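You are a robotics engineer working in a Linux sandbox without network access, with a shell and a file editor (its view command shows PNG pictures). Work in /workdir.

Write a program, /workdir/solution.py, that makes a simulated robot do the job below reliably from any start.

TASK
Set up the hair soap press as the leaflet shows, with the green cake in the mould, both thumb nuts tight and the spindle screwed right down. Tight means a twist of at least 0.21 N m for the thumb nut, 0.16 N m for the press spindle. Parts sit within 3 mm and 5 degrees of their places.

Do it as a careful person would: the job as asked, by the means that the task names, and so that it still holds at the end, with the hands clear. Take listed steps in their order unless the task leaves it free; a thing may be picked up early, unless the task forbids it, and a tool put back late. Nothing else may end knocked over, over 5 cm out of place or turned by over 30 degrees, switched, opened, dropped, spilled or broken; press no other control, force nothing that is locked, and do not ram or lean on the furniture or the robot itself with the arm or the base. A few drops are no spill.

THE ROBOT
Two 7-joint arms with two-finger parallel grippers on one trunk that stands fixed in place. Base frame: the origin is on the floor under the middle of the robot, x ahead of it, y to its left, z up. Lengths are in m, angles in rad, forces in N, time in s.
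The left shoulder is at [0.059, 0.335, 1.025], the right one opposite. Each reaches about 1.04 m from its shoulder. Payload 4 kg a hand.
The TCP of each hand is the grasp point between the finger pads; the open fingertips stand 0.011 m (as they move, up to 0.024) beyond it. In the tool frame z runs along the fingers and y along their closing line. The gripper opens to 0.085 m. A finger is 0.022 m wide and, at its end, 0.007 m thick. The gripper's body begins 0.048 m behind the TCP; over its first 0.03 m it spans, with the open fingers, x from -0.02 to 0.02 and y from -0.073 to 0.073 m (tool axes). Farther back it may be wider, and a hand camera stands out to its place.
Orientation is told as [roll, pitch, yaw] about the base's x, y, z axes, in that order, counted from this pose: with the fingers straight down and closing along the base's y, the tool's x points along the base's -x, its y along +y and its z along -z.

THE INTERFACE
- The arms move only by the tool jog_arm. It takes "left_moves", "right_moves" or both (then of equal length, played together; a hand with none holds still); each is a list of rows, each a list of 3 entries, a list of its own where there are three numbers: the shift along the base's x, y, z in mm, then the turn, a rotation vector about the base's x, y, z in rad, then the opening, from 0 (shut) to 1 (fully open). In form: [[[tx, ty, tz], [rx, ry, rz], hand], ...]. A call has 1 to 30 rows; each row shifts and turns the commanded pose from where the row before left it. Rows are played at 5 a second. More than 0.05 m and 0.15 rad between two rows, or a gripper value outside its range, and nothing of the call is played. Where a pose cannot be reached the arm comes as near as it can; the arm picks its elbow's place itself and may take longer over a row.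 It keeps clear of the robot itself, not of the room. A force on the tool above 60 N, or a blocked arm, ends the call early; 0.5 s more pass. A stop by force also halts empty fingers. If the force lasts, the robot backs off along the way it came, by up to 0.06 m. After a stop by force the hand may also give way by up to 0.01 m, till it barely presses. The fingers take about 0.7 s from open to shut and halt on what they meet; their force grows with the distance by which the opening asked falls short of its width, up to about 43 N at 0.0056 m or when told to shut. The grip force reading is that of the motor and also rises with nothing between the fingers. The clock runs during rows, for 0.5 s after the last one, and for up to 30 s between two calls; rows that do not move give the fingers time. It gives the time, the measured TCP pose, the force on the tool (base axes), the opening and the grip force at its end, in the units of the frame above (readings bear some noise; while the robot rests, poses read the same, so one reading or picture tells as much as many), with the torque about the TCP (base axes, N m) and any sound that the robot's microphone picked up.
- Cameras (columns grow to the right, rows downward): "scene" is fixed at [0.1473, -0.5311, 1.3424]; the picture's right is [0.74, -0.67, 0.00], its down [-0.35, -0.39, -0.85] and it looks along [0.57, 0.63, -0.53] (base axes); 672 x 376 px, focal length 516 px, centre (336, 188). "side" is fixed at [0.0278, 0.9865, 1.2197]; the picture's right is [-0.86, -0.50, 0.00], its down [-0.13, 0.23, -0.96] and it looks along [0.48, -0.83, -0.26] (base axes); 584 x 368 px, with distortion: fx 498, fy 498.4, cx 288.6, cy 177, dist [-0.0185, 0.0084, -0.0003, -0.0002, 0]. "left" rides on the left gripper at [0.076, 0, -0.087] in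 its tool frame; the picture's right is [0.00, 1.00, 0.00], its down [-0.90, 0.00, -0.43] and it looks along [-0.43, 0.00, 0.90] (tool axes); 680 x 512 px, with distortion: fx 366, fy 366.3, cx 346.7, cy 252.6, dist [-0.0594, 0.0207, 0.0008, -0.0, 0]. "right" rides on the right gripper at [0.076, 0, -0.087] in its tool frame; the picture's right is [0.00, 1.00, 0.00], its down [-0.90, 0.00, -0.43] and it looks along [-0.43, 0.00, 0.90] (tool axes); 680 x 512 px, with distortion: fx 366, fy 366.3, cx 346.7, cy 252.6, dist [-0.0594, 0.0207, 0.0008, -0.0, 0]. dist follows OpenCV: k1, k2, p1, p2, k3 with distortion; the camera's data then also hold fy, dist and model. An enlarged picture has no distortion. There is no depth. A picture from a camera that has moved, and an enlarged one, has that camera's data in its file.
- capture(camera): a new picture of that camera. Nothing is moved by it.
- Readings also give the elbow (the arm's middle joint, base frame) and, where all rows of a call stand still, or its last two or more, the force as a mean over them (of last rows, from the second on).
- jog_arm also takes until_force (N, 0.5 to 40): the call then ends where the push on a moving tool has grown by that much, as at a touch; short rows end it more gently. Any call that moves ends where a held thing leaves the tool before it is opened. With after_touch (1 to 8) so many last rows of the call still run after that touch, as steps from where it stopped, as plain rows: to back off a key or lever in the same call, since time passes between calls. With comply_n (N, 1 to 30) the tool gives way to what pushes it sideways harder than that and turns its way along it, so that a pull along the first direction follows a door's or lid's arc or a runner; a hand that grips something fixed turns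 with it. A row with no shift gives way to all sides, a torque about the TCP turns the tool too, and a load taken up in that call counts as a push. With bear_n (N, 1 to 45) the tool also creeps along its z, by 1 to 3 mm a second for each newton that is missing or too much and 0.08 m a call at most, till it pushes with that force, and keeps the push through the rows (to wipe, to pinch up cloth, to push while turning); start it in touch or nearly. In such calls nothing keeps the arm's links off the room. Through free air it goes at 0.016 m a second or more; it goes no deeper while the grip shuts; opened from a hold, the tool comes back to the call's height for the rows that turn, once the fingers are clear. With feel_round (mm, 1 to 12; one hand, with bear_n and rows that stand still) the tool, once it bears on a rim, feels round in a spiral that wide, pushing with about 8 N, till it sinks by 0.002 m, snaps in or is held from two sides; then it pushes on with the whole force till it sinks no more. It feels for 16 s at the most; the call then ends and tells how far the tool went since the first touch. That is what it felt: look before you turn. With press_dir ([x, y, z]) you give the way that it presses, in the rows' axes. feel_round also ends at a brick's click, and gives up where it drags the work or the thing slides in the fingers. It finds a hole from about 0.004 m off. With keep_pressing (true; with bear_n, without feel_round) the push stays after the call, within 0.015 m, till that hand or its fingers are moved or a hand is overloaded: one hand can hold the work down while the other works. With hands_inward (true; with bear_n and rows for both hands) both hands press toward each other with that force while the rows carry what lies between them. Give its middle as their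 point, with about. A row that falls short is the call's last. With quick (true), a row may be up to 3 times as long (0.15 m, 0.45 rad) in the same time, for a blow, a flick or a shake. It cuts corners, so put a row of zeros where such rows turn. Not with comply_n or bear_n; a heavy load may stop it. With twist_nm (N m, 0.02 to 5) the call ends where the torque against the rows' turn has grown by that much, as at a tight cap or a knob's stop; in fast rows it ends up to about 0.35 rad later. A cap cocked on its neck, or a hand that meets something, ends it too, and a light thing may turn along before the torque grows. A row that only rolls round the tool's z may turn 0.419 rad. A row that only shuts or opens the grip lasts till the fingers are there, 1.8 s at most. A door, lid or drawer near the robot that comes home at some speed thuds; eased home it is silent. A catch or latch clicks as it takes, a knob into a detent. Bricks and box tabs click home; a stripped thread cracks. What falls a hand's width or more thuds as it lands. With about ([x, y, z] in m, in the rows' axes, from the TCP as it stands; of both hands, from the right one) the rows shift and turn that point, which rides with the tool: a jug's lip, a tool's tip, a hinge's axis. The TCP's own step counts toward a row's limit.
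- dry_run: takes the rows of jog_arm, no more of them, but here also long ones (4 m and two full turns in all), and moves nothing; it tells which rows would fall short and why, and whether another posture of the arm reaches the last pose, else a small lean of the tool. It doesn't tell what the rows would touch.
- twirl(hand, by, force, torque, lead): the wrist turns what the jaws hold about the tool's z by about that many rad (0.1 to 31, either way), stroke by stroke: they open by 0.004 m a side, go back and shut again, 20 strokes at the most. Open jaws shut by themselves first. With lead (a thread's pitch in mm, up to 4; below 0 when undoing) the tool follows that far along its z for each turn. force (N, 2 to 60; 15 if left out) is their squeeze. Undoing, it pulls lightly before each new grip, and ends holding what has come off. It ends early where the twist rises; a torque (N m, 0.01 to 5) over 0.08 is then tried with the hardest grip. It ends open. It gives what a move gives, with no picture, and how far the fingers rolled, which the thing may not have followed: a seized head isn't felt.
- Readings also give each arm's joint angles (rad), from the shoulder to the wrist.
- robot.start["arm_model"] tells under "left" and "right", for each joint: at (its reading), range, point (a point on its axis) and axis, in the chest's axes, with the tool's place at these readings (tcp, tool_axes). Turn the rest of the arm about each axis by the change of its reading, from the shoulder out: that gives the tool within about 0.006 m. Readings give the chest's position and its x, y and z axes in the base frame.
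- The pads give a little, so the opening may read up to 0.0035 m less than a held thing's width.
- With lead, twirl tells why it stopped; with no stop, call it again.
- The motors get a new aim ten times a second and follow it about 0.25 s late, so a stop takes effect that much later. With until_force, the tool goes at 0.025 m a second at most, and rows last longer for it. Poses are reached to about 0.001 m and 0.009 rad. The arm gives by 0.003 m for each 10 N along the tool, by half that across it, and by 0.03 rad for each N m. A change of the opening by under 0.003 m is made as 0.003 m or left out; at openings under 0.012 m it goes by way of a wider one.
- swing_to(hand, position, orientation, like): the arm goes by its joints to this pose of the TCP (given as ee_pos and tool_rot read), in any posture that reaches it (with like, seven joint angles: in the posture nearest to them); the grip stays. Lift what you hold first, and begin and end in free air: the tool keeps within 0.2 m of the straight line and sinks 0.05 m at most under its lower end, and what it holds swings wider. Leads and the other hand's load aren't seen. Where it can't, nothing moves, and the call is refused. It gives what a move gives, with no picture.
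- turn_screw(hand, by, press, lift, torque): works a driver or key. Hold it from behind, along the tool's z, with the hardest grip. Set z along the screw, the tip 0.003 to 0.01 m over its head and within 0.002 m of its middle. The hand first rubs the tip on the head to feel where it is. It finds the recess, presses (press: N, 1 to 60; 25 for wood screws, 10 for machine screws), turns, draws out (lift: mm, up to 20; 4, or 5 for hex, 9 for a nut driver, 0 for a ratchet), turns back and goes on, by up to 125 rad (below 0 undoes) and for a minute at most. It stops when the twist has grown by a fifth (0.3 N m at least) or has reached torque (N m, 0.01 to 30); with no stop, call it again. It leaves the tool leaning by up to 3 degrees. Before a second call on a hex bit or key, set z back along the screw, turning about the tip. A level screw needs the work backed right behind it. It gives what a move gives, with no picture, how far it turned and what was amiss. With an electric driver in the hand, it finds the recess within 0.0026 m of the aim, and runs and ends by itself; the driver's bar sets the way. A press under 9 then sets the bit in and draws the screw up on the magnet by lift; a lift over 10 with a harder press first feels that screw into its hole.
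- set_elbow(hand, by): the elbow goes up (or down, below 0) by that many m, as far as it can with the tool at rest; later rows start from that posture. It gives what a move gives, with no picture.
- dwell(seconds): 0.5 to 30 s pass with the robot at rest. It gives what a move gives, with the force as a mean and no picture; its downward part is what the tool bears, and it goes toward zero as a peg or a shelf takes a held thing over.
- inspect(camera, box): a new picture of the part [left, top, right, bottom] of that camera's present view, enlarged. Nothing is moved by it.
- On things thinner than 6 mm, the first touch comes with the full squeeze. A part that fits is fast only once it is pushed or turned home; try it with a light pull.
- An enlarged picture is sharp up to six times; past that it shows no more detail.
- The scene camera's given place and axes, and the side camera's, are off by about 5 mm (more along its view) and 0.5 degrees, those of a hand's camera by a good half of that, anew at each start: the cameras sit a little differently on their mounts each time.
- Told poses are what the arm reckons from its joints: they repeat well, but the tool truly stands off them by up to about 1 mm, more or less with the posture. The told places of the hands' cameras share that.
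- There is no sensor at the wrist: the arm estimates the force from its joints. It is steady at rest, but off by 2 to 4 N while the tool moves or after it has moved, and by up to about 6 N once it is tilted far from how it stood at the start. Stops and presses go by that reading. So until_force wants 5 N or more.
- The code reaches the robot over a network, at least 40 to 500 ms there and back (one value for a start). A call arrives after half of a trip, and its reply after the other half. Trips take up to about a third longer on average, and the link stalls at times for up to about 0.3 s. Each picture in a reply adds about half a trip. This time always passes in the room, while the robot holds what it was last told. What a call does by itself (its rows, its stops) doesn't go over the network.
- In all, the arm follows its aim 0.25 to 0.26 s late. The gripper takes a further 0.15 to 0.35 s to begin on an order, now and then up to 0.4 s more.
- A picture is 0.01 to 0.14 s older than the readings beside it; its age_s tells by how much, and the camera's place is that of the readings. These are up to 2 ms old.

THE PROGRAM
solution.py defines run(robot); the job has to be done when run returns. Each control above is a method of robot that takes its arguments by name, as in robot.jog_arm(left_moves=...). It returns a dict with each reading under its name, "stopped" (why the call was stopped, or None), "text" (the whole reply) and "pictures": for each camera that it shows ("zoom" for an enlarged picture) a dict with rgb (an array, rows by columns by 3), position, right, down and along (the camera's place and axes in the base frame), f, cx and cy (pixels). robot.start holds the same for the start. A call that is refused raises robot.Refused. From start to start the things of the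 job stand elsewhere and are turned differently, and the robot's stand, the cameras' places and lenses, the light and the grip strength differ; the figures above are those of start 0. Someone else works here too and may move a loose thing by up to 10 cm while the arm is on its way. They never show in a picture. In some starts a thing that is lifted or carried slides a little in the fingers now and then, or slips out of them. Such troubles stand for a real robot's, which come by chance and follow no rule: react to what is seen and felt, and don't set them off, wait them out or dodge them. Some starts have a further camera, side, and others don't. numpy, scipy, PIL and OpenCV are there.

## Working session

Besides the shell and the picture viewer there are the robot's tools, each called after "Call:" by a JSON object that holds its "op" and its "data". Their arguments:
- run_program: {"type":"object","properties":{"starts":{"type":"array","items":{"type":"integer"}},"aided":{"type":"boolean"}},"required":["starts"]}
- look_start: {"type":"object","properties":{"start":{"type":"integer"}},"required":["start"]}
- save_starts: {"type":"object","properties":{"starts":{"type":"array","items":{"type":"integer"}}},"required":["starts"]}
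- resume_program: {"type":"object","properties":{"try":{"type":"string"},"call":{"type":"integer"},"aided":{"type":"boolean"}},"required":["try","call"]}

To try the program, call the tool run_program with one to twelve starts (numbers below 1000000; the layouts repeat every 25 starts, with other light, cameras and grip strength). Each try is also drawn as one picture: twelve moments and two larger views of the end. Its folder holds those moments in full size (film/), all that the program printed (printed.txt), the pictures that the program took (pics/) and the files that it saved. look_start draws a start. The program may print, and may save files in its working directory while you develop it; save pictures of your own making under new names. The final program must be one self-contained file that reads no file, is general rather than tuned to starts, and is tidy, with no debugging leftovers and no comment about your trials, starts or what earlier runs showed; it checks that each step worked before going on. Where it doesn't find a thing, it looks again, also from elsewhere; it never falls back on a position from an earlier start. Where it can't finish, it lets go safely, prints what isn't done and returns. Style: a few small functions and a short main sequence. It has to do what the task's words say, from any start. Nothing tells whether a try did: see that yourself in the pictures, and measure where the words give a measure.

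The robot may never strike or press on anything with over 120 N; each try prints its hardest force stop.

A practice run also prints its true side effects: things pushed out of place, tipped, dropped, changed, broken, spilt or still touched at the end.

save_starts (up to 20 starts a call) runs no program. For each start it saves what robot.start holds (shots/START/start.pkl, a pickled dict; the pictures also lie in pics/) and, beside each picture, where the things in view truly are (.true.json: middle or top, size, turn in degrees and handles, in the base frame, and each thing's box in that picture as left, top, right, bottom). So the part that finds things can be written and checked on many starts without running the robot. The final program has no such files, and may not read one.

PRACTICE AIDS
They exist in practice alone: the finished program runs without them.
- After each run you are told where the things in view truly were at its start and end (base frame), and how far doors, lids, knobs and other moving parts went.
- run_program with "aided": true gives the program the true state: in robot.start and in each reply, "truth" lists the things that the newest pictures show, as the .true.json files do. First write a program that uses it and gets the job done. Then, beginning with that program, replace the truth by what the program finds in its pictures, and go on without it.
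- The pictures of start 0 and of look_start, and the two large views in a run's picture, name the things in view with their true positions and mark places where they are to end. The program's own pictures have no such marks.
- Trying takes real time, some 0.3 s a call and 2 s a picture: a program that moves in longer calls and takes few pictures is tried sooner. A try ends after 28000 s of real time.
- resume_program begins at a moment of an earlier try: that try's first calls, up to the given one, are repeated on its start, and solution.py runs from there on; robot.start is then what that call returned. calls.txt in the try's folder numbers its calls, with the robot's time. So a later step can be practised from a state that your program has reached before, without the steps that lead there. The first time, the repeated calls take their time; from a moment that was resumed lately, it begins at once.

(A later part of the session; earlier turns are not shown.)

```bash
cd /workdir; sed -n 1001,1256p solution.py
```

```text
    while any(part.shape is BRIDGE and part.gaps(column + back).min() < 3 * MM for part in bench.press):
        back -= 5 * MM * arm.aim.axis
    arm.taken_at = arm.aim + back * (1, 1, 0)
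    arm.move(arm.aim + back, arm.aim + back + UP * 0.03, step=0.008)


def pick(bench, part, step):
    """Takes the part up with the arm that does it best."""
    seated, nearer = seat(bench, step, step.let_go), bench.nearer(part)
    bench.measure(nearer, part)
    arm, grip, take, aside = plan_carry(bench, bench.arms, part, seated)
    if arm is not nearer:
        bench.way = arm, grip
        bench.measure(arm, part)
        arm, grip, take, aside = plan_carry(bench, [arm], part, seated)
    if arm is not bench.gauge:
        bench.measure_press(arm)
    arm.opening, bench.way = grip.width + PLAY, (arm, grip)
    arm.travel(take + -STANDOFF * take.axis, bench.ceiling)
    take = take + sight_part(bench, arm, part)
    arm.move(take, step=0.004, until_force=7)
    arm.close(grip, part)
    arm.load = Thing(part.shape, take.inv @ part.pose + (arm.tool.inv @ take.p) * (1, 0, 1))
    bench.loose.remove(part)
    lift(bench, arm, grip)
    return arm, grip, aside


def let_go(arm):
    """Opens the fingers a little, and draws them back."""
    arm.grip(max(arm.opening, arm.width + PLAY))
    arm.load, arm.aim = None, arm.tool
    arm.move(arm.aim + -STANDOFF * arm.aim.axis, step=0.008)


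def set_down(bench, arm, put):
    """Lowers the load onto the bench at that tool pose, and lets go."""
    with suppress(*bench.troubles):
        arm.travel(put + UP * 0.015, bench.ceiling)
    arm.lower(put.p[2] - 2 * MM, 6)
    let_go(arm)


def sight_load(arm):
    """Corrects the pose of the load, which may have slid or swung between the pads."""
    shape, held = arm.load.shape, arm.tool @ arm.load.pose
    view = arm.look(held @ shape.middle, shape.radius + 0.012, at_load=True)
    score, pose = settle([view], shape, held, 2 * MM)
    swings = [turn(*angle * DEG * arm.tool.R[:, 1]) @ R for angle in range(-30, 31, 6) for R in spins(shape, held.R)]
    _, pose = best([(score + 0.05, pose), locate([view], shape, held @ shape.middle, swings, (0.01,) * 3, 2 * MM)])
    if agreement([view], shape, pose)[0] < 0.8 * shape.sure:
        raise Trouble(f"the {shape.name} is not well in the hand")
    arm.load.pose = arm.tool.inv @ pose


def sight_seat(bench, arm, step):
    """Corrects the pose of the press by what the camera shows past the load."""
    part = support(bench, step)
    view = arm.look(seat(bench, step, step.enters).pose.p, step.shape.radius + 0.008)
    view.screens = bench.press[1:]
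    score, pose = slide(view, part)
    if score < 0.45:
        raise Trouble("the press has been moved")
    bench.move_press(pose @ part.pose.inv @ bench.press[0].pose)


def line_up(bench, arm, grip, step):
    """Holds the load upright beside its place, looks at both, and gives the tool pose that seats it."""
    def put():
        cost, tool = easiest(bench, arm, seat(bench, step, step.let_go + 3), arm.load.pose.inv, grip.width)
        if cost == np.inf:
            raise Trouble(f"the place of the {step.shape.name} is out of reach")
        return tool + UP * -3 * MM

    for _ in range(3):
        tool = put()
        ahead = (tool.R[:, 0] * np.sign(tool.R[2, 0] + 0.02) + tool.axis) * (1, 1, 0)
        beside = tool + -ahead / norm(ahead) * (2 * step.shape.breadth + 0.01)
        arm.travel(arm.raised(beside, bench.ceiling), bench.ceiling)
        sight_load(arm)
        if (arm.tool @ arm.load.pose).tilt < DEG:
            break
    if step.shape is not SPINDLE:  # its knob hides the hole
        sight_seat(bench, arm, step)
    return put()


def insert(bench, arm, grip, step):
    """Brings the load over its place, lowers it till it sits, and lets go."""
    for _ in range(3):
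        put = line_up(bench, arm, grip, step)
        above = put + UP * (step.enters - step.let_go + 6) * MM
        arm.travel(above, bench.ceiling)
        arm.lower(put.p[2] - MM, 6)
        if arm.tool.p[2] - put.p[2] > 3 * MM:
            arm.feel_down()
        if arm.tool.p[2] - put.p[2] < 3 * MM:
            return let_go(arm)
        arm.move(arm.aim + UP * (above.p[2] - arm.aim.p[2]), step=0.004)
    raise Trouble(f"the {step.shape.name} does not go in")


def carry(bench, step):
    """Takes the nearest part of the step's kind to its place (True), or sets it down so that it can be taken there."""
    if not bench.lying(step.shape):
        raise Trouble(f"the {step.shape.name} was not found")
    place = seat(bench, step, step.rests).middle
    part = min(bench.lying(step.shape), key=lambda part: norm(part.middle - place))
    arm, grip, aside = pick(bench, part, step)
    if aside:
        return set_down(bench, arm, aside)
    insert(bench, arm, grip, step)
    return True


def find_on_press(bench, step, arm):
    """The step's part as it lies at its place on the press, well or badly."""
    views = bench.measure_press(arm, seat(bench, step, step.rests))
    wanted = seat(bench, step, (step.rests + step.ends) / 2)
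    upright = spins(step.shape, wanted.pose.R)[::2]
    score, pose = locate(views, step.shape, wanted.middle, upright, (0.004, 0.004, 0.006), 2 * MM)
    if score < 0.55:
        turns = [tilt @ R for tilt in LEANING for R in upright]
        askew = locate(views, step.shape, wanted.middle + UP * 0.02, turns, (0.012, 0.012, 0.02), 4 * MM)
        score, pose = best([(score, pose), askew])
    if score < step.shape.sure or pose.p[2] < seat(bench, step, step.ends - 12).pose.p[2]:
        raise Trouble(f"the {step.shape.name} is not on the press")
    return Thing(step.shape, pose)


def free_hands(bench):
    """Sets what a hand still holds back where it was taken, and opens the fingers."""
    for arm in bench.arms:
        if arm.opening < WIDEST:
            arm.grip(arm.opening)
            if arm.load:
                bench.dropped.add(arm.load.shape)
            with suppress(*bench.troubles):
                if arm.load and arm.width > 0.015:
                    set_down(bench, arm, arm.taken_at)
                else:
                    let_go(arm)


def attempt(bench, action, *arguments):
    """The action's result; after trouble None, with the hands free again."""
    try:
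        return action(bench, *arguments)
    except bench.troubles as trouble:
        print(f"Trouble: {trouble}.")
        bench.failures[bench.way] += 1
        bench.way = None
        free_hands(bench)


def sits_well(bench, step, part):
    if not part:
        return False
    off = part.middle - seat(bench, step, step.rests).middle
    unthreaded = step.shape is NUT and off[2] < -5 * MM
    slack = 6 * MM if step.shape is CAKE else 2.2 * MM  # deep in the ring, the cake's height shows badly
    return norm(off[:2]) < 4 * MM and off[2] < slack and part.pose.tilt < 5 * DEG and not unthreaded


def mount(bench, step):
    """Gets the step's part into its place, and counts it to the press."""
    for repeats in range(14):
        placed = attempt(bench, carry, step)
        part = attempt(bench, find_on_press, step, bench.gauge or bench.nearer(bench.press[0]))
        if placed and not sits_well(bench, step, part):
            part = attempt(bench, find_on_press, step, bench.other(bench.gauge)) or part
        if sits_well(bench, step, part):
            wanted = seat(bench, step, step.rests)
            return bench.press.append(Thing(step.shape, wanted.pose + (part.middle - wanted.middle) * (1, 1, 0)))
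        if placed or repeats > 1:
            bench.dropped.add(step.shape)
        if not (placed and part):
            attempt(bench, Bench.survey)
        if part and (placed or not bench.lying(step.shape)):
            bench.loose.append(part)
    raise Trouble(f"the {step.shape.name} is not in its place")


def stroke(arm, part, grip, headings, pitch, home, twist):
    """Turns the part clockwise over the headings, following it down to its home, till that twist; gives the angle."""
    def tool(heading):
        height = max(part.pose.p[2] - (headings[0] - heading) / (2 * np.pi) * pitch * MM, home.p[2])
        return Pose((*home.p[:2], height), turn(z=heading)) @ grip.pose

    def heading():
        return headings[0] + wrap((arm.aim @ grip.pose.inv).yaw - headings[0] + 1.5) - 1.5

    def arc(end):
        return [tool(k) for k in np.linspace(heading(), end, int(abs(end - heading()) / (7.5 * DEG)) + 2)[1:]]

    arm.follow(arc(headings[0]))
    arm.close(grip, part)
    arm.play(arc(headings[1]), twist_nm=twist)
    part.pose = Pose((tool(heading()) @ grip.pose.inv).p)
    arm.grip(grip.width + PLAY)
    return headings[0] - heading()


def screw_down(bench, step):
    """Turns the last part till it goes no further, and tells whether it then holds the twist and is down."""
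    part = bench.press[-1]
    arm, grip, headings = plan_strokes(bench, part, seat(bench, step, step.ends).pose)
    bench.way = arm, grip
    bench.measure_press(arm)
    home = seat(bench, step, step.ends).pose
    start = Pose((*home.p[:2], part.pose.p[2]), turn(z=headings[0])) @ grip.pose
    arm.opening = grip.width + PLAY
    arm.travel(start + -STANDOFF * start.axis, bench.ceiling)
    arm.move(start, step=0.004, until_force=7)
    turns, stops = (part.pose.p[2] - home.p[2]) / (step.pitch * MM) + SPARE_TURNS, 0
    while turns > 0 and stops < 3:
        turned = stroke(arm, part, grip, headings, step.pitch, home, step.twist + 0.2)
        turns, stops = turns - turned / (2 * np.pi), stops + 1 if turned < FIRM else 0
    short = headings[0], headings[0] - 50 * DEG
    held = sum(stroke(arm, part, grip, short, step.pitch, home, step.twist) < FIRM for _ in range(4))
    for _ in range(2):  # a hand that the twist stops springs back with the part, so the last strokes slip instead
        stroke(arm, part, grip, short, step.pitch, home, SLIPPING)
    let_go(arm)
    return held >= 2 and (find_on_press(bench, step, arm).middle - seat(bench, step, step.ends).middle)[2] < 4.5 * MM


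def tighten(bench, step):
    for _ in range(5):
        tight = attempt(bench, screw_down, step)
        if tight:
            return
        if tight is None:
            attempt(bench, Bench.survey)
    raise Trouble(f"the {step.shape.name} is not tight")


def prepare(bench):
    for arm in bench.arms:
        arm.swing(bench.lookout(arm, *LOOKOUTS[0][0]), bench.ceiling)
        arm.calibrate()
    bench.survey()


def run(robot):
    bench, to_do = Bench(robot), list(STEPS)
    try:
        prepare(bench)
        for step in STEPS:
            mount(bench, step)
            if step.pitch:
                tighten(bench, step)
            to_do.remove(step)
    except bench.troubles as trouble:
        print(f"Stopped: {trouble}. Not done: {', '.join(step.shape.name for step in to_do)}.")
    for arm in bench.arms:
        attempt(bench, Bench.park, arm)
```

Call:
{"op": "run_program", "data": {"starts": [84,85,86,87,88,89,90,91,92,93,94,95], "aided": false}}

```text
start 84: the program ran to its end; ended at 2347 s after 870 calls; force stops 0; side effects: none; picture: runs/066_start84/film.png
truly, at the start (base frame, m): press base middle [0.73, 0.088, 0.808], turned -87.0 degrees; flower die middle [0.61, 0.181, 0.763], turned 171.0 degrees; mould ring middle [0.581, 0.282, 0.773], turned 60.0 degrees; soap cake middle [0.687, 0.284, 0.761], turned 141.0 degrees; press piston middle [0.769, 0.287, 0.766], turned -26.0 degrees; press bridge middle [0.593, 0.019, 0.761], turned -90.0 degrees; thumb nut middle [0.655, -0.104, 0.761], turned 116.0 degrees; thumb nut middle [0.592, -0.136, 0.761], turned 101.0 degrees; press spindle middle [0.812, -0.199, 0.775], turned 53.0 degrees; shampoo bar middle [0.638, -0.29, 0.755], turned -94.0 degrees; parts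 stand middle [0.738, -0.16, 0.766], turned -90.0 degrees
truly, at the end (base frame, m): press base middle [0.731, 0.087, 0.808], turned -88.0 degrees; flower die middle [0.73, 0.086, 0.772], turned 167.0 degrees; mould ring middle [0.73, 0.086, 0.793], turned 46.0 degrees; soap cake middle [0.731, 0.088, 0.792], turned 120.0 degrees; press piston middle [0.73, 0.085, 0.819], turned -45.0 degrees; press bridge middle [0.731, 0.087, 0.846], turned -87.0 degrees; thumb nut middle [0.728, 0.157, 0.86], turned 94.0 degrees; thumb nut middle [0.734, 0.017, 0.86], turned 90.0 degrees; press spindle middle [0.731, 0.087, 0.862], turned -157.0 degrees; green mailer left front ear middle [0.571, -0.48, 0.746], turned to -0.0 degrees (shut 90.0, open 0.0); green mailer front wall middle [0.57, -0.6, 0.746], turned to 0.0 degrees (shut 90.0, open 0.0); green mailer left outer wall middle [0.658, -0.47, 0.746], turned to -0.0 degrees (shut 90.0, open 0.0); green mailer left wall top middle [0.658, -0.435, 0.746], turned to 0.0 degrees (shut 90.0, open 0.0); green mailer left inner wall middle [0.658, -0.401, 0.746], turned to 0.0 degrees (shut 90.0, open 0.0); green mailer middle [0.658, -0.6, 0.746], turned -90.0 degrees; green mailer right front ear middle [0.571, -0.72, 0.746], turned to -0.0 degrees (shut 90.0, open 0.0)
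truly, parts that move: green mailer left inner wall turns from 90 (shut) to 0 (open) degrees: 0 at the start, 0 to 0 on the way, 0 at the end; green mailer left front ear turns from 90 (shut) to 0 (open) degrees: -0 at the start, -0 to -0 on the way, -0 at the end; green mailer left wall top turns from 90 (shut) to 0 (open) degrees: 0 at the start, 0 to 0 on the way, 0 at the end; green mailer left outer wall turns from 90 (shut) to 0 (open) degrees: -0 at the start, -0 to -0 on the way, -0 at the end; green mailer front wall turns from 90 (shut) to 0 (open) degrees: 0 at the start, 0 to 0 on the way, 0 at the end; green mailer left back ear turns from 90 (shut) to 0 (open) degrees: 0 at the start, 0 to 0 on the way, 0 at the end; green mailer right front ear turns from 90 (shut) to 0 (open) degrees: -0 at the start, -0 to -0 on the way, -0 at the end
Trouble: the left arm was stopped on its way.
Trouble: the thumb nut is not on the press.
Trouble: the thumb nut is not on the press.
Trouble: the thumb nut is not on the press.

start 85: the program ran to its end; ended at 2059 s after 747 calls; force stops 0; side effects: none; picture: runs/066_start85/film.png
truly, at the start (base frame, m): press base middle [0.745, -0.081, 0.808], turned 111.0 degrees; flower die middle [0.612, 0.031, 0.763], turned 2.0 degrees; mould ring middle [0.725, 0.089, 0.776], turned -90.0 degrees; soap cake middle [0.614, 0.157, 0.765], turned -94.0 degrees; press piston middle [0.736, 0.197, 0.767], turned 129.0 degrees; press bridge middle [0.563, -0.112, 0.761], turned -89.0 degrees; thumb nut middle [0.643, -0.23, 0.761], turned 69.0 degrees; thumb nut middle [0.553, -0.311, 0.761], turned -113.0 degrees; press spindle middle [0.738, -0.246, 0.788], turned -90.0 degrees; shampoo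 bar middle [0.638, -0.39, 0.755], turned -94.0 degrees; parts stand middle [0.738, -0.246, 0.766], turned -90.0 degrees
truly, at the end (base frame, m): press base middle [0.745, -0.081, 0.808], turned 111.0 degrees; flower die middle [0.746, -0.081, 0.772], turned -7.0 degrees; mould ring middle [0.746, -0.081, 0.793], turned -99.0 degrees; soap cake middle [0.744, -0.081, 0.792], turned -113.0 degrees; press piston middle [0.746, -0.081, 0.819], turned 110.0 degrees; press bridge middle [0.745, -0.081, 0.846], turned -69.0 degrees; thumb nut middle [0.72, -0.015, 0.86], turned 53.0 degrees; thumb nut middle [0.552, -0.328, 0.759], turned 180.0 degrees; press spindle middle [0.738, -0.246, 0.788], turned -90.0 degrees; green mailer left front ear middle [0.572, -0.58, 0.746], turned to -0.0 degrees (shut 90.0, open 0.0); green mailer left inner wall middle [0.658, -0.501, 0.746], turned to 0.0 degrees (shut 90.0, open 0.0); green mailer left wall top middle [0.658, -0.535, 0.746], turned to 0.0 degrees (shut 90.0, open 0.0); shampoo bar middle [0.638, -0.39, 0.755], turned -94.0 degrees; green mailer left outer wall middle [0.658, -0.57, 0.746], turned to -0.0 degrees (shut 90.0, open 0.0); green mailer front wall middle [0.571, -0.7, 0.746], turned to 0.0 degrees (shut 90.0, open 0.0); green mailer left back ear middle [0.745, -0.58, 0.746], turned to 0.0 degrees (shut 90.0, open 0.0)
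truly, parts that move: green mailer left inner wall turns from 90 (shut) to 0 (open) degrees: 0 at the start, 0 to 0 on the way, 0 at the end; green mailer left front ear turns from 90 (shut) to 0 (open) degrees: -0 at the start, -0 to -0 on the way, -0 at the end; green mailer left wall top turns from 90 (shut) to 0 (open) degrees: 0 at the start, 0 to 0 on the way, 0 at the end; green mailer left outer wall turns from 90 (shut) to 0 (open) degrees: -0 at the start, -0 to -0 on the way, -0 at the end; green mailer front wall turns from 90 (shut) to 0 (open) degrees: 0 at the start, 0 to 0 on the way, 0 at the end; green mailer left back ear turns from 90 (shut) to 0 (open) degrees: 0 at the start, 0 to 0 on the way, 0 at the end
Trouble: the left arm was stopped on its way.
Trouble: the press bridge is not on the press.
Trouble: the right arm was stopped on its way.
Trouble: the thumb nut is not on the press.
Trouble: the thumb nut is not where it was.
Trouble: the thumb nut is not on the press.
Trouble: the thumb nut is not where it was.
Trouble: the thumb nut is not on the press.
Trouble: the thumb nut is not where it was.
Trouble: the thumb nut is not on the press.
Trouble: the thumb nut is not where it was.
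Trouble: the thumb nut is not on the press.
Trouble: the thumb nut is not where it was.
Trouble: the thumb nut is not on the press.
Trouble: the thumb nut is not where it was.
Trouble: the thumb nut is not on the press.
Trouble: the thumb nut is not where it was.
Trouble: the thumb nut is not on the press.
Trouble: the thumb nut is not where it was.
Trouble: the thumb nut is not on the press.
Trouble: the thumb nut is not where it was.
Trouble: the thumb nut is not on the press.
Trouble: the thumb nut is not where it was.
Trouble: the thumb nut is not on the press.
Trouble: the thumb nut is not where it was.
Trouble: the thumb nut is not on the press.
Trouble: the thumb nut is not where it was.
Trouble: the thumb nut is not on the press.
Trouble: the thumb nut is not where it was.
Trouble: the thumb nut is not on the press.
Stopped: the thumb nut is not in its place. Not done: thumb nut, press spindle.

start 86: the program ran to its end; ended at 1179 s after 418 calls; force stops 0; side effects: none; picture: runs/066_start86/film.png
truly, at the start (base frame, m): press base middle [0.732, 0.044, 0.808], turned -92.0 degrees; flower die middle [0.596, 0.216, 0.763], turned 3.0 degrees; mould ring middle [0.743, 0.199, 0.776], turned -92.0 degrees; soap cake middle [0.743, 0.272, 0.765], turned -72.0 degrees; press piston middle [0.596, 0.287, 0.77], turned -8.0 degrees; press bridge middle [0.541, 0.003, 0.761], turned -94.0 degrees; thumb nut middle [0.594, -0.095, 0.761], turned -65.0 degrees; thumb nut middle [0.677, -0.175, 0.761], turned -32.0 degrees; press spindle middle [0.769, -0.25, 0.759], turned -94.0 degrees; shampoo bar middle [0.638, -0.29, 0.755], turned -94.0 degrees; parts stand middle [0.746, -0.137, 0.766], turned -92.0 degrees; green mailer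 left inner wall middle [0.658, -0.401, 0.746], turned to 0.0 degrees (shut 90.0, open 0.0); hair oil carton middle [0.758, -0.29, 0.756], turned -90.0 degrees; green mailer left wall top middle [0.658, -0.435, 0.746], turned to 0.0 degrees (shut 90.0, open 0.0); green mailer left front ear middle [0.572, -0.48, 0.746], turned to -0.0 degrees (shut 90.0, open 0.0); green mailer left outer wall middle [0.658, -0.47, 0.746], turned to -0.0 degrees (shut 90.0, open 0.0)
truly, at the end (base frame, m): press base middle [0.732, 0.044, 0.808], turned -92.0 degrees; flower die middle [0.733, 0.044, 0.772], turned -24.0 degrees; mould ring middle [0.734, 0.044, 0.793], turned -125.0 degrees; soap cake middle [0.731, 0.044, 0.792], turned -86.0 degrees; press piston middle [0.734, 0.044, 0.819], turned -29.0 degrees; press bridge middle [0.527, 0.003, 0.76], turned -92.0 degrees; thumb nut middle [0.594, -0.095, 0.761], turned -65.0 degrees; thumb nut middle [0.677, -0.175, 0.761], turned -32.0 degrees; press spindle middle [0.769, -0.25, 0.759], turned -94.0 degrees; green mailer left front ear middle [0.572, -0.48, 0.746], turned to -0.0 degrees (shut 90.0, open 0.0); green mailer front wall middle [0.57, -0.6, 0.746], turned to 0.0 degrees (shut 90.0, open 0.0); green mailer left outer wall middle [0.658, -0.47, 0.746], turned to -0.0 degrees (shut 90.0, open 0.0); green mailer left wall top middle [0.658, -0.435, 0.746], turned to 0.0 degrees (shut 90.0, open 0.0); green mailer middle [0.658, -0.6, 0.746], turned -90.0 degrees; green mailer left inner wall middle [0.658, -0.401, 0.746], turned to 0.0 degrees (shut 90.0, open 0.0); green mailer right front ear middle [0.572, -0.72, 0.746], turned to -0.0 degrees (shut 90.0, open 0.0)
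truly, parts that move: green mailer left inner wall turns from 90 (shut) to 0 (open) degrees: 0 at the start, 0 to 0 on the way, 0 at the end; green mailer left wall top turns from 90 (shut) to 0 (open) degrees: 0 at the start, 0 to 0 on the way, 0 at the end; green mailer left front ear turns from 90 (shut) to 0 (open) degrees: -0 at the start, -0 to -0 on the way, -0 at the end; green mailer left outer wall turns from 90 (shut) to 0 (open) degrees: -0 at the start, -0 to -0 on the way, -0 at the end; green mailer front wall turns from 90 (shut) to 0 (open) degrees: 0 at the start, 0 to 0 on the way, 0 at the end; green mailer left back ear turns from 90 (shut) to 0 (open) degrees: 0 at the start, 0 to 0 on the way, 0 at the end; green mailer right front ear turns from 90 (shut) to 0 (open) degrees: -0 at the start, -0 to -0 on the way, -0 at the end
Trouble: the right arm was stopped on its way.
Trouble: the press bridge is not on the press.
Trouble: the press bridge was not found.
Trouble: the press bridge is not on the press.
Trouble: the press bridge is not where it was.
Trouble: the press bridge is not on the press.
Trouble: the press bridge was not found.
Trouble: the press bridge is not on the press.
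Trouble: the press bridge is not where it was.
Trouble: the press bridge is not on the press.
Trouble: the press bridge was not found.
Trouble: the press bridge is not on the press.
Trouble: the press bridge is not where it was.
Trouble: the press bridge is not on the press.
Trouble: the press bridge was not found.
Trouble: the press bridge is not on the press.
Trouble: the press bridge is not where it was.
Trouble: the press bridge is not on the press.
Trouble: the press bridge was not found.
Trouble: the press bridge is not on the press.
Trouble: the press bridge is not where it was.
Trouble: the press bridge is not on the press.
Trouble: the press bridge was not found.
Trouble: the press bridge is not on the press.
Trouble: the press bridge is not where it was.
Trouble: the press bridge is not on the press.
Trouble: the press bridge was not found.
Trouble: the press bridge is not on the press.
Stopped: the press bridge is not in its place. Not done: press bridge, thumb nut, thumb nut, press spindle.

start 87: the program ran to its end; ended at 2460 s after 961 calls; force stops 0; side effects: none; picture: runs/066_start87/film.png
truly, at the start (base frame, m): press base middle [0.735, -0.097, 0.808], turned -14.0 degrees; flower die middle [0.566, 0.174, 0.763], turned -117.0 degrees; mould ring middle [0.797, 0.166, 0.776], turned -9.0 degrees; soap cake middle [0.701, 0.194, 0.761], turned 86.0 degrees; press piston middle [0.632, 0.065, 0.77], turned -103.0 degrees; press bridge middle [0.595, -0.074, 0.761], turned -88.0 degrees; thumb nut middle [0.616, -0.223, 0.761], turned -136.0 degrees; thumb nut middle [0.561, -0.241, 0.761], turned 138.0 degrees; press spindle middle [0.746, -0.249, 0.788], turned -88.0 degrees; shampoo bar middle [0.638, -0.39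, 0.755], turned -94.0 degrees
truly, at the end (base frame, m): press base middle [0.737, -0.097, 0.808], turned -14.0 degrees; flower die middle [0.737, -0.097, 0.772], turned -145.0 degrees; mould ring middle [0.738, -0.098, 0.793], turned -31.0 degrees; soap cake middle [0.736, -0.097, 0.792], turned 65.0 degrees; press piston middle [0.738, -0.098, 0.819], turned -120.0 degrees; press bridge middle [0.738, -0.097, 0.846], turned -15.0 degrees; thumb nut middle [0.669, -0.08, 0.86], turned -143.0 degrees; thumb nut middle [0.805, -0.115, 0.86], turned 113.0 degrees; press spindle middle [0.738, -0.097, 0.862], turned -85.0 degrees; green mailer left front ear middle [0.571, -0.58, 0.746], turned to -0.0 degrees (shut 90.0, open 0.0); green mailer left inner wall middle [0.658, -0.501, 0.746], turned to 0.0 degrees (shut 90.0, open 0.0); green mailer left wall top middle [0.658, -0.535, 0.746], turned to 0.0 degrees (shut 90.0, open 0.0); shampoo bar middle [0.638, -0.39, 0.755], turned -94.0 degrees; green mailer left outer wall middle [0.658, -0.57, 0.746], turned to -0.0 degrees (shut 90.0, open 0.0); green mailer front wall middle [0.57, -0.7, 0.746], turned to 0.0 degrees (shut 90.0, open 0.0); green mailer left back ear middle [0.745, -0.58, 0.746], turned to 0.0 degrees (shut 90.0, open 0.0)
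truly, parts that move: green mailer left inner wall turns from 90 (shut) to 0 (open) degrees: 0 at the start, 0 to 0 on the way, 0 at the end; green mailer left front ear turns from 90 (shut) to 0 (open) degrees: -0 at the start, -0 to -0 on the way, -0 at the end; green mailer left wall top turns from 90 (shut) to 0 (open) degrees: 0 at the start, 0 to 0 on the way, 0 at the end; green mailer left outer wall turns from 90 (shut) to 0 (open) degrees: -0 at the start, -0 to -0 on the way, -0 at the end; green mailer front wall turns from 90 (shut) to 0 (open) degrees: 0 at the start, 0 to 0 on the way, 0 at the end; green mailer left back ear turns from 90 (shut) to 0 (open) degrees: 0 at the start, 0 to 0 on the way, 0 at the end

start 88: the program ran to its end; ended at 3114 s after 1057 calls; force stops 0; side effects: none; picture: runs/066_start88/film.png
truly, at the start (base frame, m): press base middle [0.733, 0.135, 0.808], turned -91.0 degrees; flower die middle [0.616, 0.102, 0.763], turned 72.0 degrees; mould ring middle [0.74, 0.29, 0.776], turned -91.0 degrees; soap cake middle [0.603, 0.367, 0.765], turned -73.0 degrees; press piston middle [0.773, 0.383, 0.77], turned -70.0 degrees; press bridge middle [0.54, 0.177, 0.761], turned -93.0 degrees; thumb nut middle [0.565, 0.008, 0.761], turned 153.0 degrees; thumb nut middle [0.617, -0.052, 0.761], turned 113.0 degrees; press spindle middle [0.698, -0.071, 0.775], turned 90.0 degrees; shampoo bar middle [0.638, -0.19, 0.755], turned -94.0 degrees; green mailer left inner wall middle [0.658, -0.301, 0.746], turned to 0.0 degrees (shut 90.0, open 0.0); green mailer left wall top middle [0.658, -0.335, 0.746], turned to 0.0 degrees (shut 90.0, open 0.0); hair oil carton middle [0.758, -0.185, 0.756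], turned -94.0 degrees; green mailer left front ear middle [0.571, -0.38, 0.746], turned to -0.0 degrees (shut 90.0, open 0.0); parts stand middle [0.75, -0.045, 0.766], turned -91.0 degrees; green mailer left outer wall middle [0.658, -0.37, 0.746], turned to -0.0 degrees (shut 90.0, open 0.0)
truly, at the end (base frame, m): press base middle [0.734, 0.135, 0.808], turned -92.0 degrees; flower die middle [0.734, 0.134, 0.772], turned 61.0 degrees; mould ring middle [0.734, 0.134, 0.793], turned -137.0 degrees; soap cake middle [0.734, 0.135, 0.792], turned -96.0 degrees; press piston middle [0.734, 0.134, 0.819], turned -95.0 degrees; press bridge middle [0.735, 0.135, 0.846], turned -92.0 degrees; thumb nut middle [0.736, 0.205, 0.86], turned 158.0 degrees; thumb nut middle [0.732, 0.065, 0.86], turned 84.0 degrees; press spindle middle [0.735, 0.135, 0.862], turned -162.0 degrees; green mailer front wall middle [0.57, -0.5, 0.746], turned to 0.0 degrees (shut 90.0, open 0.0); green mailer left front ear middle [0.571, -0.38, 0.746], turned to -0.0 degrees (shut 90.0, open 0.0); green mailer right front ear middle [0.572, -0.62, 0.746], turned to -0.0 degrees (shut 90.0, open 0.0); green mailer middle [0.658, -0.5, 0.746], turned -90.0 degrees; green mailer left outer wall middle [0.658, -0.37, 0.746], turned to -0.0 degrees (shut 90.0, open 0.0); green mailer right outer wall middle [0.658, -0.63, 0.746], turned to -0.0 degrees (shut 90.0, open 0.0); green mailer left wall top middle [0.658, -0.335, 0.746], turned to 0.0 degrees (shut 90.0, open 0.0)
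truly, parts that move: green mailer left inner wall turns from 90 (shut) to 0 (open) degrees: 0 at the start, 0 to 0 on the way, 0 at the end; green mailer left wall top turns from 90 (shut) to 0 (open) degrees: 0 at the start, 0 to 0 on the way, 0 at the end; green mailer left front ear turns from 90 (shut) to 0 (open) degrees: -0 at the start, -0 to -0 on the way, -0 at the end; green mailer left outer wall turns from 90 (shut) to 0 (open) degrees: -0 at the start, -0 to -0 on the way, -0 at the end; green mailer front wall turns from 90 (shut) to 0 (open) degrees: 0 at the start, 0 to 0 on the way, 0 at the end; green mailer right front ear turns from 90 (shut) to 0 (open) degrees: -0 at the start, -0 to -0 on the way, -0 at the end; green mailer right outer wall turns from 90 (shut) to 0 (open) degrees: -0 at the start, -0 to -0 on the way, -0 at the end; green mailer right wall top turns from 90 (shut) to 0 (open) degrees: 0 at the start, 0 to 0 on the way, 0 at the end
Trouble: the left arm was stopped on its way.
Trouble: the thumb nut has been moved.
Trouble: the thumb nut is not on the press.

start 89: the program ran to its end; ended at 2402 s after 858 calls; force stops 0; side effects: none; picture: runs/066_start89/film.png
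truly, at the start (base frame, m): press base middle [0.717, -0.076, 0.808], turned -88.0 degrees; flower die middle [0.548, 0.147, 0.763], turned -88.0 degrees; mould ring middle [0.717, 0.079, 0.776], turned -88.0 degrees; soap cake middle [0.636, 0.084, 0.765], turned 166.0 degrees; press piston middle [0.716, 0.19, 0.766], turned -140.0 degrees; press bridge middle [0.592, -0.08, 0.761], turned -88.0 degrees; thumb nut middle [0.548, -0.17, 0.761], turned -76.0 degrees; thumb nut middle [0.538, -0.267, 0.761], turned 108.0 degrees; press spindle middle [0.672, -0.228, 0.775], turned -25.0 degrees; shampoo bar middle [0.638, -0.39, 0.755], turned -94.0 degrees; parts stand middle [0.743, -0.255, 0.766], turned -88.0 degrees; hair oil carton middle [0.758, -0.385, 0.756], turned -94.0 degrees; green mailer left inner wall middle [0.658, -0.501, 0.746], turned to 0.0 degrees (shut 90.0, open 0.0)
truly, at the end (base frame, m): press base middle [0.718, -0.077, 0.808], turned -89.0 degrees; flower die middle [0.719, -0.077, 0.772], turned -94.0 degrees; mould ring middle [0.719, -0.078, 0.793], turned -120.0 degrees; soap cake middle [0.716, -0.077, 0.792], turned 156.0 degrees; press piston middle [0.719, -0.078, 0.819], turned -124.0 degrees; press bridge middle [0.718, -0.078, 0.846], turned -88.0 degrees; thumb nut middle [0.717, -0.007, 0.86], turned -103.0 degrees; thumb nut middle [0.72, -0.147, 0.86], turned 87.0 degrees; press spindle middle [0.718, -0.078, 0.862], turned 146.0 degrees; green mailer left front ear middle [0.572, -0.58, 0.746], turned to -0.0 degrees (shut 90.0, open 0.0); green mailer left inner wall middle [0.658, -0.501, 0.746], turned to 0.0 degrees (shut 90.0, open 0.0); green mailer left wall top middle [0.658, -0.535, 0.746], turned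 to 0.0 degrees (shut 90.0, open 0.0); shampoo bar middle [0.638, -0.39, 0.755], turned -94.0 degrees; green mailer left outer wall middle [0.658, -0.57, 0.746], turned to -0.0 degrees (shut 90.0, open 0.0); green mailer front wall middle [0.571, -0.7, 0.746], turned to 0.0 degrees (shut 90.0, open 0.0); green mailer left back ear middle [0.745, -0.58, 0.746], turned to 0.0 degrees (shut 90.0, open 0.0)
truly, parts that move: green mailer left inner wall turns from 90 (shut) to 0 (open) degrees: 0 at the start, 0 to 0 on the way, 0 at the end; green mailer left front ear turns from 90 (shut) to 0 (open) degrees: -0 at the start, -0 to -0 on the way, -0 at the end; green mailer left wall top turns from 90 (shut) to 0 (open) degrees: 0 at the start, 0 to 0 on the way, 0 at the end; green mailer left outer wall turns from 90 (shut) to 0 (open) degrees: -0 at the start, -0 to -0 on the way, -0 at the end; green mailer front wall turns from 90 (shut) to 0 (open) degrees: 0 at the start, 0 to 0 on the way, 0 at the end; green mailer left back ear turns from 90 (shut) to 0 (open) degrees: 0 at the start, 0 to 0 on the way, 0 at the end
Trouble: the left arm was stopped on its way.
Trouble: the press piston is not on the press.

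start 90: the program ran to its end; ended at 2116 s after 796 calls; force stops 0; side effects: none; picture: runs/066_start90/film.png
truly, at the start (base frame, m): press base middle [0.727, -0.035, 0.808], turned -85.0 degrees; flower die middle [0.577, 0.219, 0.763], turned -74.0 degrees; mould ring middle [0.729, 0.143, 0.776], turned -88.0 degrees; soap cake middle [0.65, 0.138, 0.765], turned 115.0 degrees; press piston middle [0.713, 0.237, 0.77], turned 151.0 degrees; press bridge middle [0.606, 0.007, 0.761], turned 107.0 degrees; thumb nut middle [0.549, -0.166, 0.761], turned 13.0 degrees; thumb nut middle [0.585, -0.234, 0.761], turned -144.0 degrees; press spindle middle [0.721, -0.264, 0.775], turned 5.0 degrees; shampoo bar middle [0.638, -0.34, 0.755], turned -94.0 degrees
truly, at the end (base frame, m): press base middle [0.727, -0.035, 0.808], turned -86.0 degrees; flower die middle [0.728, -0.035, 0.772], turned -53.0 degrees; mould ring middle [0.728, -0.035, 0.793], turned -129.0 degrees; soap cake middle [0.728, -0.037, 0.792], turned 97.0 degrees; press piston middle [0.728, -0.035, 0.819], turned 136.0 degrees; press bridge middle [0.727, -0.035, 0.846], turned 94.0 degrees; thumb nut middle [0.722, 0.035, 0.86], turned -10.0 degrees; thumb nut middle [0.732, -0.105, 0.86], turned -166.0 degrees; press spindle middle [0.727, -0.035, 0.862], turned -127.0 degrees; green mailer left front ear middle [0.571, -0.53, 0.746], turned to -0.0 degrees (shut 90.0, open 0.0); green mailer left wall top middle [0.658, -0.485, 0.746], turned to 0.0 degrees (shut 90.0, open 0.0); green mailer left outer wall middle [0.658, -0.52, 0.746], turned to -0.0 degrees (shut 90.0, open 0.0); green mailer left inner wall middle [0.658, -0.451, 0.746], turned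 to 0.0 degrees (shut 90.0, open 0.0); green mailer front wall middle [0.57, -0.65, 0.746], turned to 0.0 degrees (shut 90.0, open 0.0); shampoo bar middle [0.638, -0.34, 0.755], turned -94.0 degrees; green mailer middle [0.658, -0.65, 0.746], turned -90.0 degrees
truly, parts that move: green mailer left inner wall turns from 90 (shut) to 0 (open) degrees: 0 at the start, 0 to 0 on the way, 0 at the end; green mailer left wall top turns from 90 (shut) to 0 (open) degrees: 0 at the start, 0 to 0 on the way, 0 at the end; green mailer left front ear turns from 90 (shut) to 0 (open) degrees: -0 at the start, -0 to -0 on the way, -0 at the end; green mailer left outer wall turns from 90 (shut) to 0 (open) degrees: -0 at the start, -0 to -0 on the way, -0 at the end; green mailer front wall turns from 90 (shut) to 0 (open) degrees: 0 at the start, 0 to 0 on the way, 0 at the end; green mailer left back ear turns from 90 (shut) to 0 (open) degrees: 0 at the start, 0 to 0 on the way, 0 at the end
Trouble: the right arm was stopped on its way.
Trouble: the flower die is not on the press.
Trouble: the left arm was stopped on its way.
Trouble: the thumb nut is not on the press.

start 91: the program ran to its end; ended at 1531 s after 616 calls; force stops 0; side effects: none; picture: runs/066_start91/film.png
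truly, at the start (base frame, m): press base middle [0.713, -0.083, 0.808], turned -92.0 degrees; flower die middle [0.582, 0.157, 0.763], turned -32.0 degrees; mould ring middle [0.689, 0.057, 0.776], turned -6.0 degrees; soap cake middle [0.681, 0.183, 0.761], turned -43.0 degrees; press piston middle [0.778, 0.158, 0.77], turned -133.0 degrees; press bridge middle [0.588, -0.079, 0.761], turned -92.0 degrees; thumb nut middle [0.535, -0.183, 0.761], turned 31.0 degrees; thumb nut middle [0.531, -0.296, 0.761], turned 123.0 degrees; press spindle middle [0.737, -0.193, 0.775], turned 56.0 degrees; shampoo bar middle [0.638, -0.39, 0.755], turned -94.0 degrees; parts stand middle [0.728, -0.263, 0.766], turned -92.0 degrees; hair oil carton middle [0.758, -0.385, 0.756], turned -94.0 degrees; green mailer left inner wall middle [0.658, -0.501, 0.746], turned to 0.0 degrees (shut 90.0, open 0.0); work board middle [0.778, -0.085, 0.749], turned -92.0 degrees; green mailer left wall top middle [0.658, -0.535, 0.746], turned to 0.0 degrees (shut 90.0, open 0.0); green mailer left front ear middle [0.571, -0.58, 0.746], turned to -0.0 degrees (shut 90.0, open 0.0)
truly, at the end (base frame, m): press base middle [0.713, -0.082, 0.808], turned -92.0 degrees; flower die middle [0.714, -0.082, 0.772], turned -37.0 degrees; mould ring middle [0.713, -0.082, 0.793], turned -34.0 degrees; soap cake middle [0.713, -0.081, 0.792], turned -56.0 degrees; press piston middle [0.713, -0.082, 0.819], turned -153.0 degrees; press bridge middle [0.714, -0.083, 0.846], turned -92.0 degrees; thumb nut middle [0.716, -0.012, 0.86], turned 25.0 degrees; thumb nut middle [0.711, -0.152, 0.86], turned 115.0 degrees; press spindle middle [0.714, -0.083, 0.862], turned 169.0 degrees; green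 mailer left front ear middle [0.571, -0.58, 0.746], turned to -0.0 degrees (shut 90.0, open 0.0); green mailer left inner wall middle [0.658, -0.501, 0.746], turned to 0.0 degrees (shut 90.0, open 0.0); green mailer left wall top middle [0.658, -0.535, 0.746], turned to 0.0 degrees (shut 90.0, open 0.0); shampoo bar middle [0.638, -0.39, 0.755], turned -94.0 degrees; green mailer left outer wall middle [0.658, -0.57, 0.746], turned to -0.0 degrees (shut 90.0, open 0.0); green mailer front wall middle [0.57, -0.7, 0.746], turned to 0.0 degrees (shut 90.0, open 0.0); green mailer middle [0.658, -0.7, 0.746], turned -90.0 degrees
truly, parts that move: green mailer left inner wall turns from 90 (shut) to 0 (open) degrees: 0 at the start, 0 to 0 on the way, 0 at the end; green mailer left wall top turns from 90 (shut) to 0 (open) degrees: 0 at the start, 0 to 0 on the way, 0 at the end; green mailer left front ear turns from 90 (shut) to 0 (open) degrees: -0 at the start, -0 to -0 on the way, -0 at the end; green mailer left outer wall turns from 90 (shut) to 0 (open) degrees: -0 at the start, -0 to -0 on the way, -0 at the end; green mailer front wall turns from 90 (shut) to 0 (open) degrees: 0 at the start, 0 to 0 on the way, 0 at the end; green mailer left back ear turns from 90 (shut) to 0 (open) degrees: 0 at the start, 0 to 0 on the way, 0 at the end
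Trouble: the thumb nut has been moved.
Trouble: the thumb nut is not on the press.

start 92: the program ran to its end; ended at 1727 s after 638 calls; force stops 0; side effects: none; picture: runs/066_start92/film.png
truly, at the start (base frame, m): press base middle [0.731, 0.018, 0.808], turned -90.0 degrees; flower die middle [0.567, 0.163, 0.763], turned -72.0 degrees; mould ring middle [0.736, 0.173, 0.776], turned -90.0 degrees; soap cake middle [0.659, 0.156, 0.765], turned 108.0 degrees; press piston middle [0.602, 0.284, 0.766], turned -69.0 degrees; press bridge middle [0.606, 0.017, 0.761], turned -90.0 degrees; thumb nut middle [0.547, -0.055, 0.761], turned -173.0 degrees; thumb nut middle [0.561, -0.133, 0.761], turned 2.0 degrees; press spindle middle [0.689, -0.129, 0.775], turned 3.0 degrees; shampoo bar middle [0.638, -0.29, 0.755], turned -94.0 degrees; parts stand middle [0.752, -0.162, 0.766], turned -90.0 degrees; hair oil carton middle [0.758, -0.285, 0.756], turned -94.0 degrees; green mailer left inner wall middle [0.658, -0.401, 0.746], turned to 0.0 degrees (shut 90.0, open 0.0); green mailer left wall top middle [0.658, -0.435, 0.746], turned to 0.0 degrees (shut 90.0, open 0.0); green mailer left front ear middle [0.572, -0.48, 0.746], turned to -0.0 degrees (shut 90.0, open 0.0); green mailer left outer wall middle [0.658, -0.47, 0.746], turned to -0.0 degrees (shut 90.0, open 0.0)
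truly, at the end (base frame, m): press base middle [0.731, 0.018, 0.808], turned -90.0 degrees; flower die middle [0.732, 0.017, 0.772], turned -94.0 degrees; mould ring middle [0.733, 0.017, 0.793], turned -128.0 degrees; soap cake middle [0.731, 0.018, 0.792], turned 92.0 degrees; press piston middle [0.733, 0.017, 0.819], turned -86.0 degrees; press bridge middle [0.732, 0.019, 0.846], turned -90.0 degrees; thumb nut middle [0.731, 0.088, 0.86], turned -176.0 degrees; thumb nut middle [0.731, -0.052, 0.86], turned -21.0 degrees; press spindle middle [0.732, 0.019, 0.862], turned 150.0 degrees; green mailer left front ear middle [0.572, -0.48, 0.746], turned to -0.0 degrees (shut 90.0, open 0.0); green mailer front wall middle [0.57, -0.6, 0.746], turned to 0.0 degrees (shut 90.0, open 0.0); green mailer left outer wall middle [0.658, -0.47, 0.746], turned to -0.0 degrees (shut 90.0, open 0.0); green mailer left wall top middle [0.658, -0.435, 0.746], turned to 0.0 degrees (shut 90.0, open 0.0); green mailer left inner wall middle [0.658, -0.401, 0.746], turned to 0.0 degrees (shut 90.0, open 0.0); green mailer middle [0.658, -0.6, 0.746], turned -90.0 degrees; green mailer left back ear middle [0.745, -0.48, 0.746], turned to 0.0 degrees (shut 90.0, open 0.0)
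truly, parts that move: green mailer left inner wall turns from 90 (shut) to 0 (open) degrees: 0 at the start, 0 to 0 on the way, 0 at the end; green mailer left wall top turns from 90 (shut) to 0 (open) degrees: 0 at the start, 0 to 0 on the way, 0 at the end; green mailer left front ear turns from 90 (shut) to 0 (open) degrees: -0 at the start, -0 to -0 on the way, -0 at the end; green mailer left outer wall turns from 90 (shut) to 0 (open) degrees: -0 at the start, -0 to -0 on the way, -0 at the end; green mailer front wall turns from 90 (shut) to 0 (open) degrees: 0 at the start, 0 to 0 on the way, 0 at the end; green mailer right front ear turns from 90 (shut) to 0 (open) degrees: -0 at the start, -0 to -0 on the way, -0 at the end; green mailer left back ear turns from 90 (shut) to 0 (open) degrees: 0 at the start, 0 to 0 on the way, 0 at the end

start 93: the program ran to its end; ended at 1435 s after 578 calls; force stops 0; side effects: none; picture: runs/066_start93/film.png
truly, at the start (base frame, m): press base middle [0.713, 0.03, 0.808], turned -90.0 degrees; flower die middle [0.593, 0.18, 0.763], turned -90.0 degrees; mould ring middle [0.742, 0.169, 0.776], turned 2.0 degrees; soap cake middle [0.661, 0.169, 0.765], turned 78.0 degrees; press piston middle [0.735, 0.264, 0.77], turned -48.0 degrees; press bridge middle [0.541, 0.048, 0.761], turned -103.0 degrees; thumb nut middle [0.628, -0.11, 0.761], turned -90.0 degrees; thumb nut middle [0.562, -0.128, 0.761], turned -28.0 degrees; press spindle middle [0.735, -0.245, 0.76], turned -57.0 degrees; shampoo bar middle [0.638, -0.29, 0.755], turned -94.0 degrees; parts stand middle [0.733, -0.15, 0.766], turned -90.0 degrees; work board middle [0.778, 0.03, 0.749], turned -90.0 degrees
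truly, at the end (base frame, m): press base middle [0.714, 0.03, 0.808], turned -90.0 degrees; flower die middle [0.715, 0.029, 0.772], turned -115.0 degrees; mould ring middle [0.715, 0.028, 0.793], turned 3.0 degrees; soap cake middle [0.714, 0.029, 0.792], turned 69.0 degrees; press piston middle [0.715, 0.028, 0.819], turned -67.0 degrees; press bridge middle [0.714, 0.029, 0.846], turned -90.0 degrees; thumb nut middle [0.714, 0.1, 0.86], turned -96.0 degrees; thumb nut middle [0.714, -0.04, 0.86], turned -54.0 degrees; press spindle middle [0.714, 0.029, 0.862], turned 110.0 degrees; green mailer left front ear middle [0.572, -0.48, 0.746], turned to -0.0 degrees (shut 90.0, open 0.0); green mailer front wall middle [0.57, -0.6, 0.746], turned to 0.0 degrees (shut 90.0, open 0.0); green mailer left outer wall middle [0.658, -0.47, 0.746], turned to -0.0 degrees (shut 90.0, open 0.0); green mailer left wall top middle [0.658, -0.435, 0.746], turned to 0.0 degrees (shut 90.0, open 0.0); green mailer left inner wall middle [0.658, -0.401, 0.746], turned to 0.0 degrees (shut 90.0, open 0.0); green mailer middle [0.658, -0.6, 0.746], turned -90.0 degrees; green mailer left back ear middle [0.745, -0.48, 0.746], turned to 0.0 degrees (shut 90.0, open 0.0)
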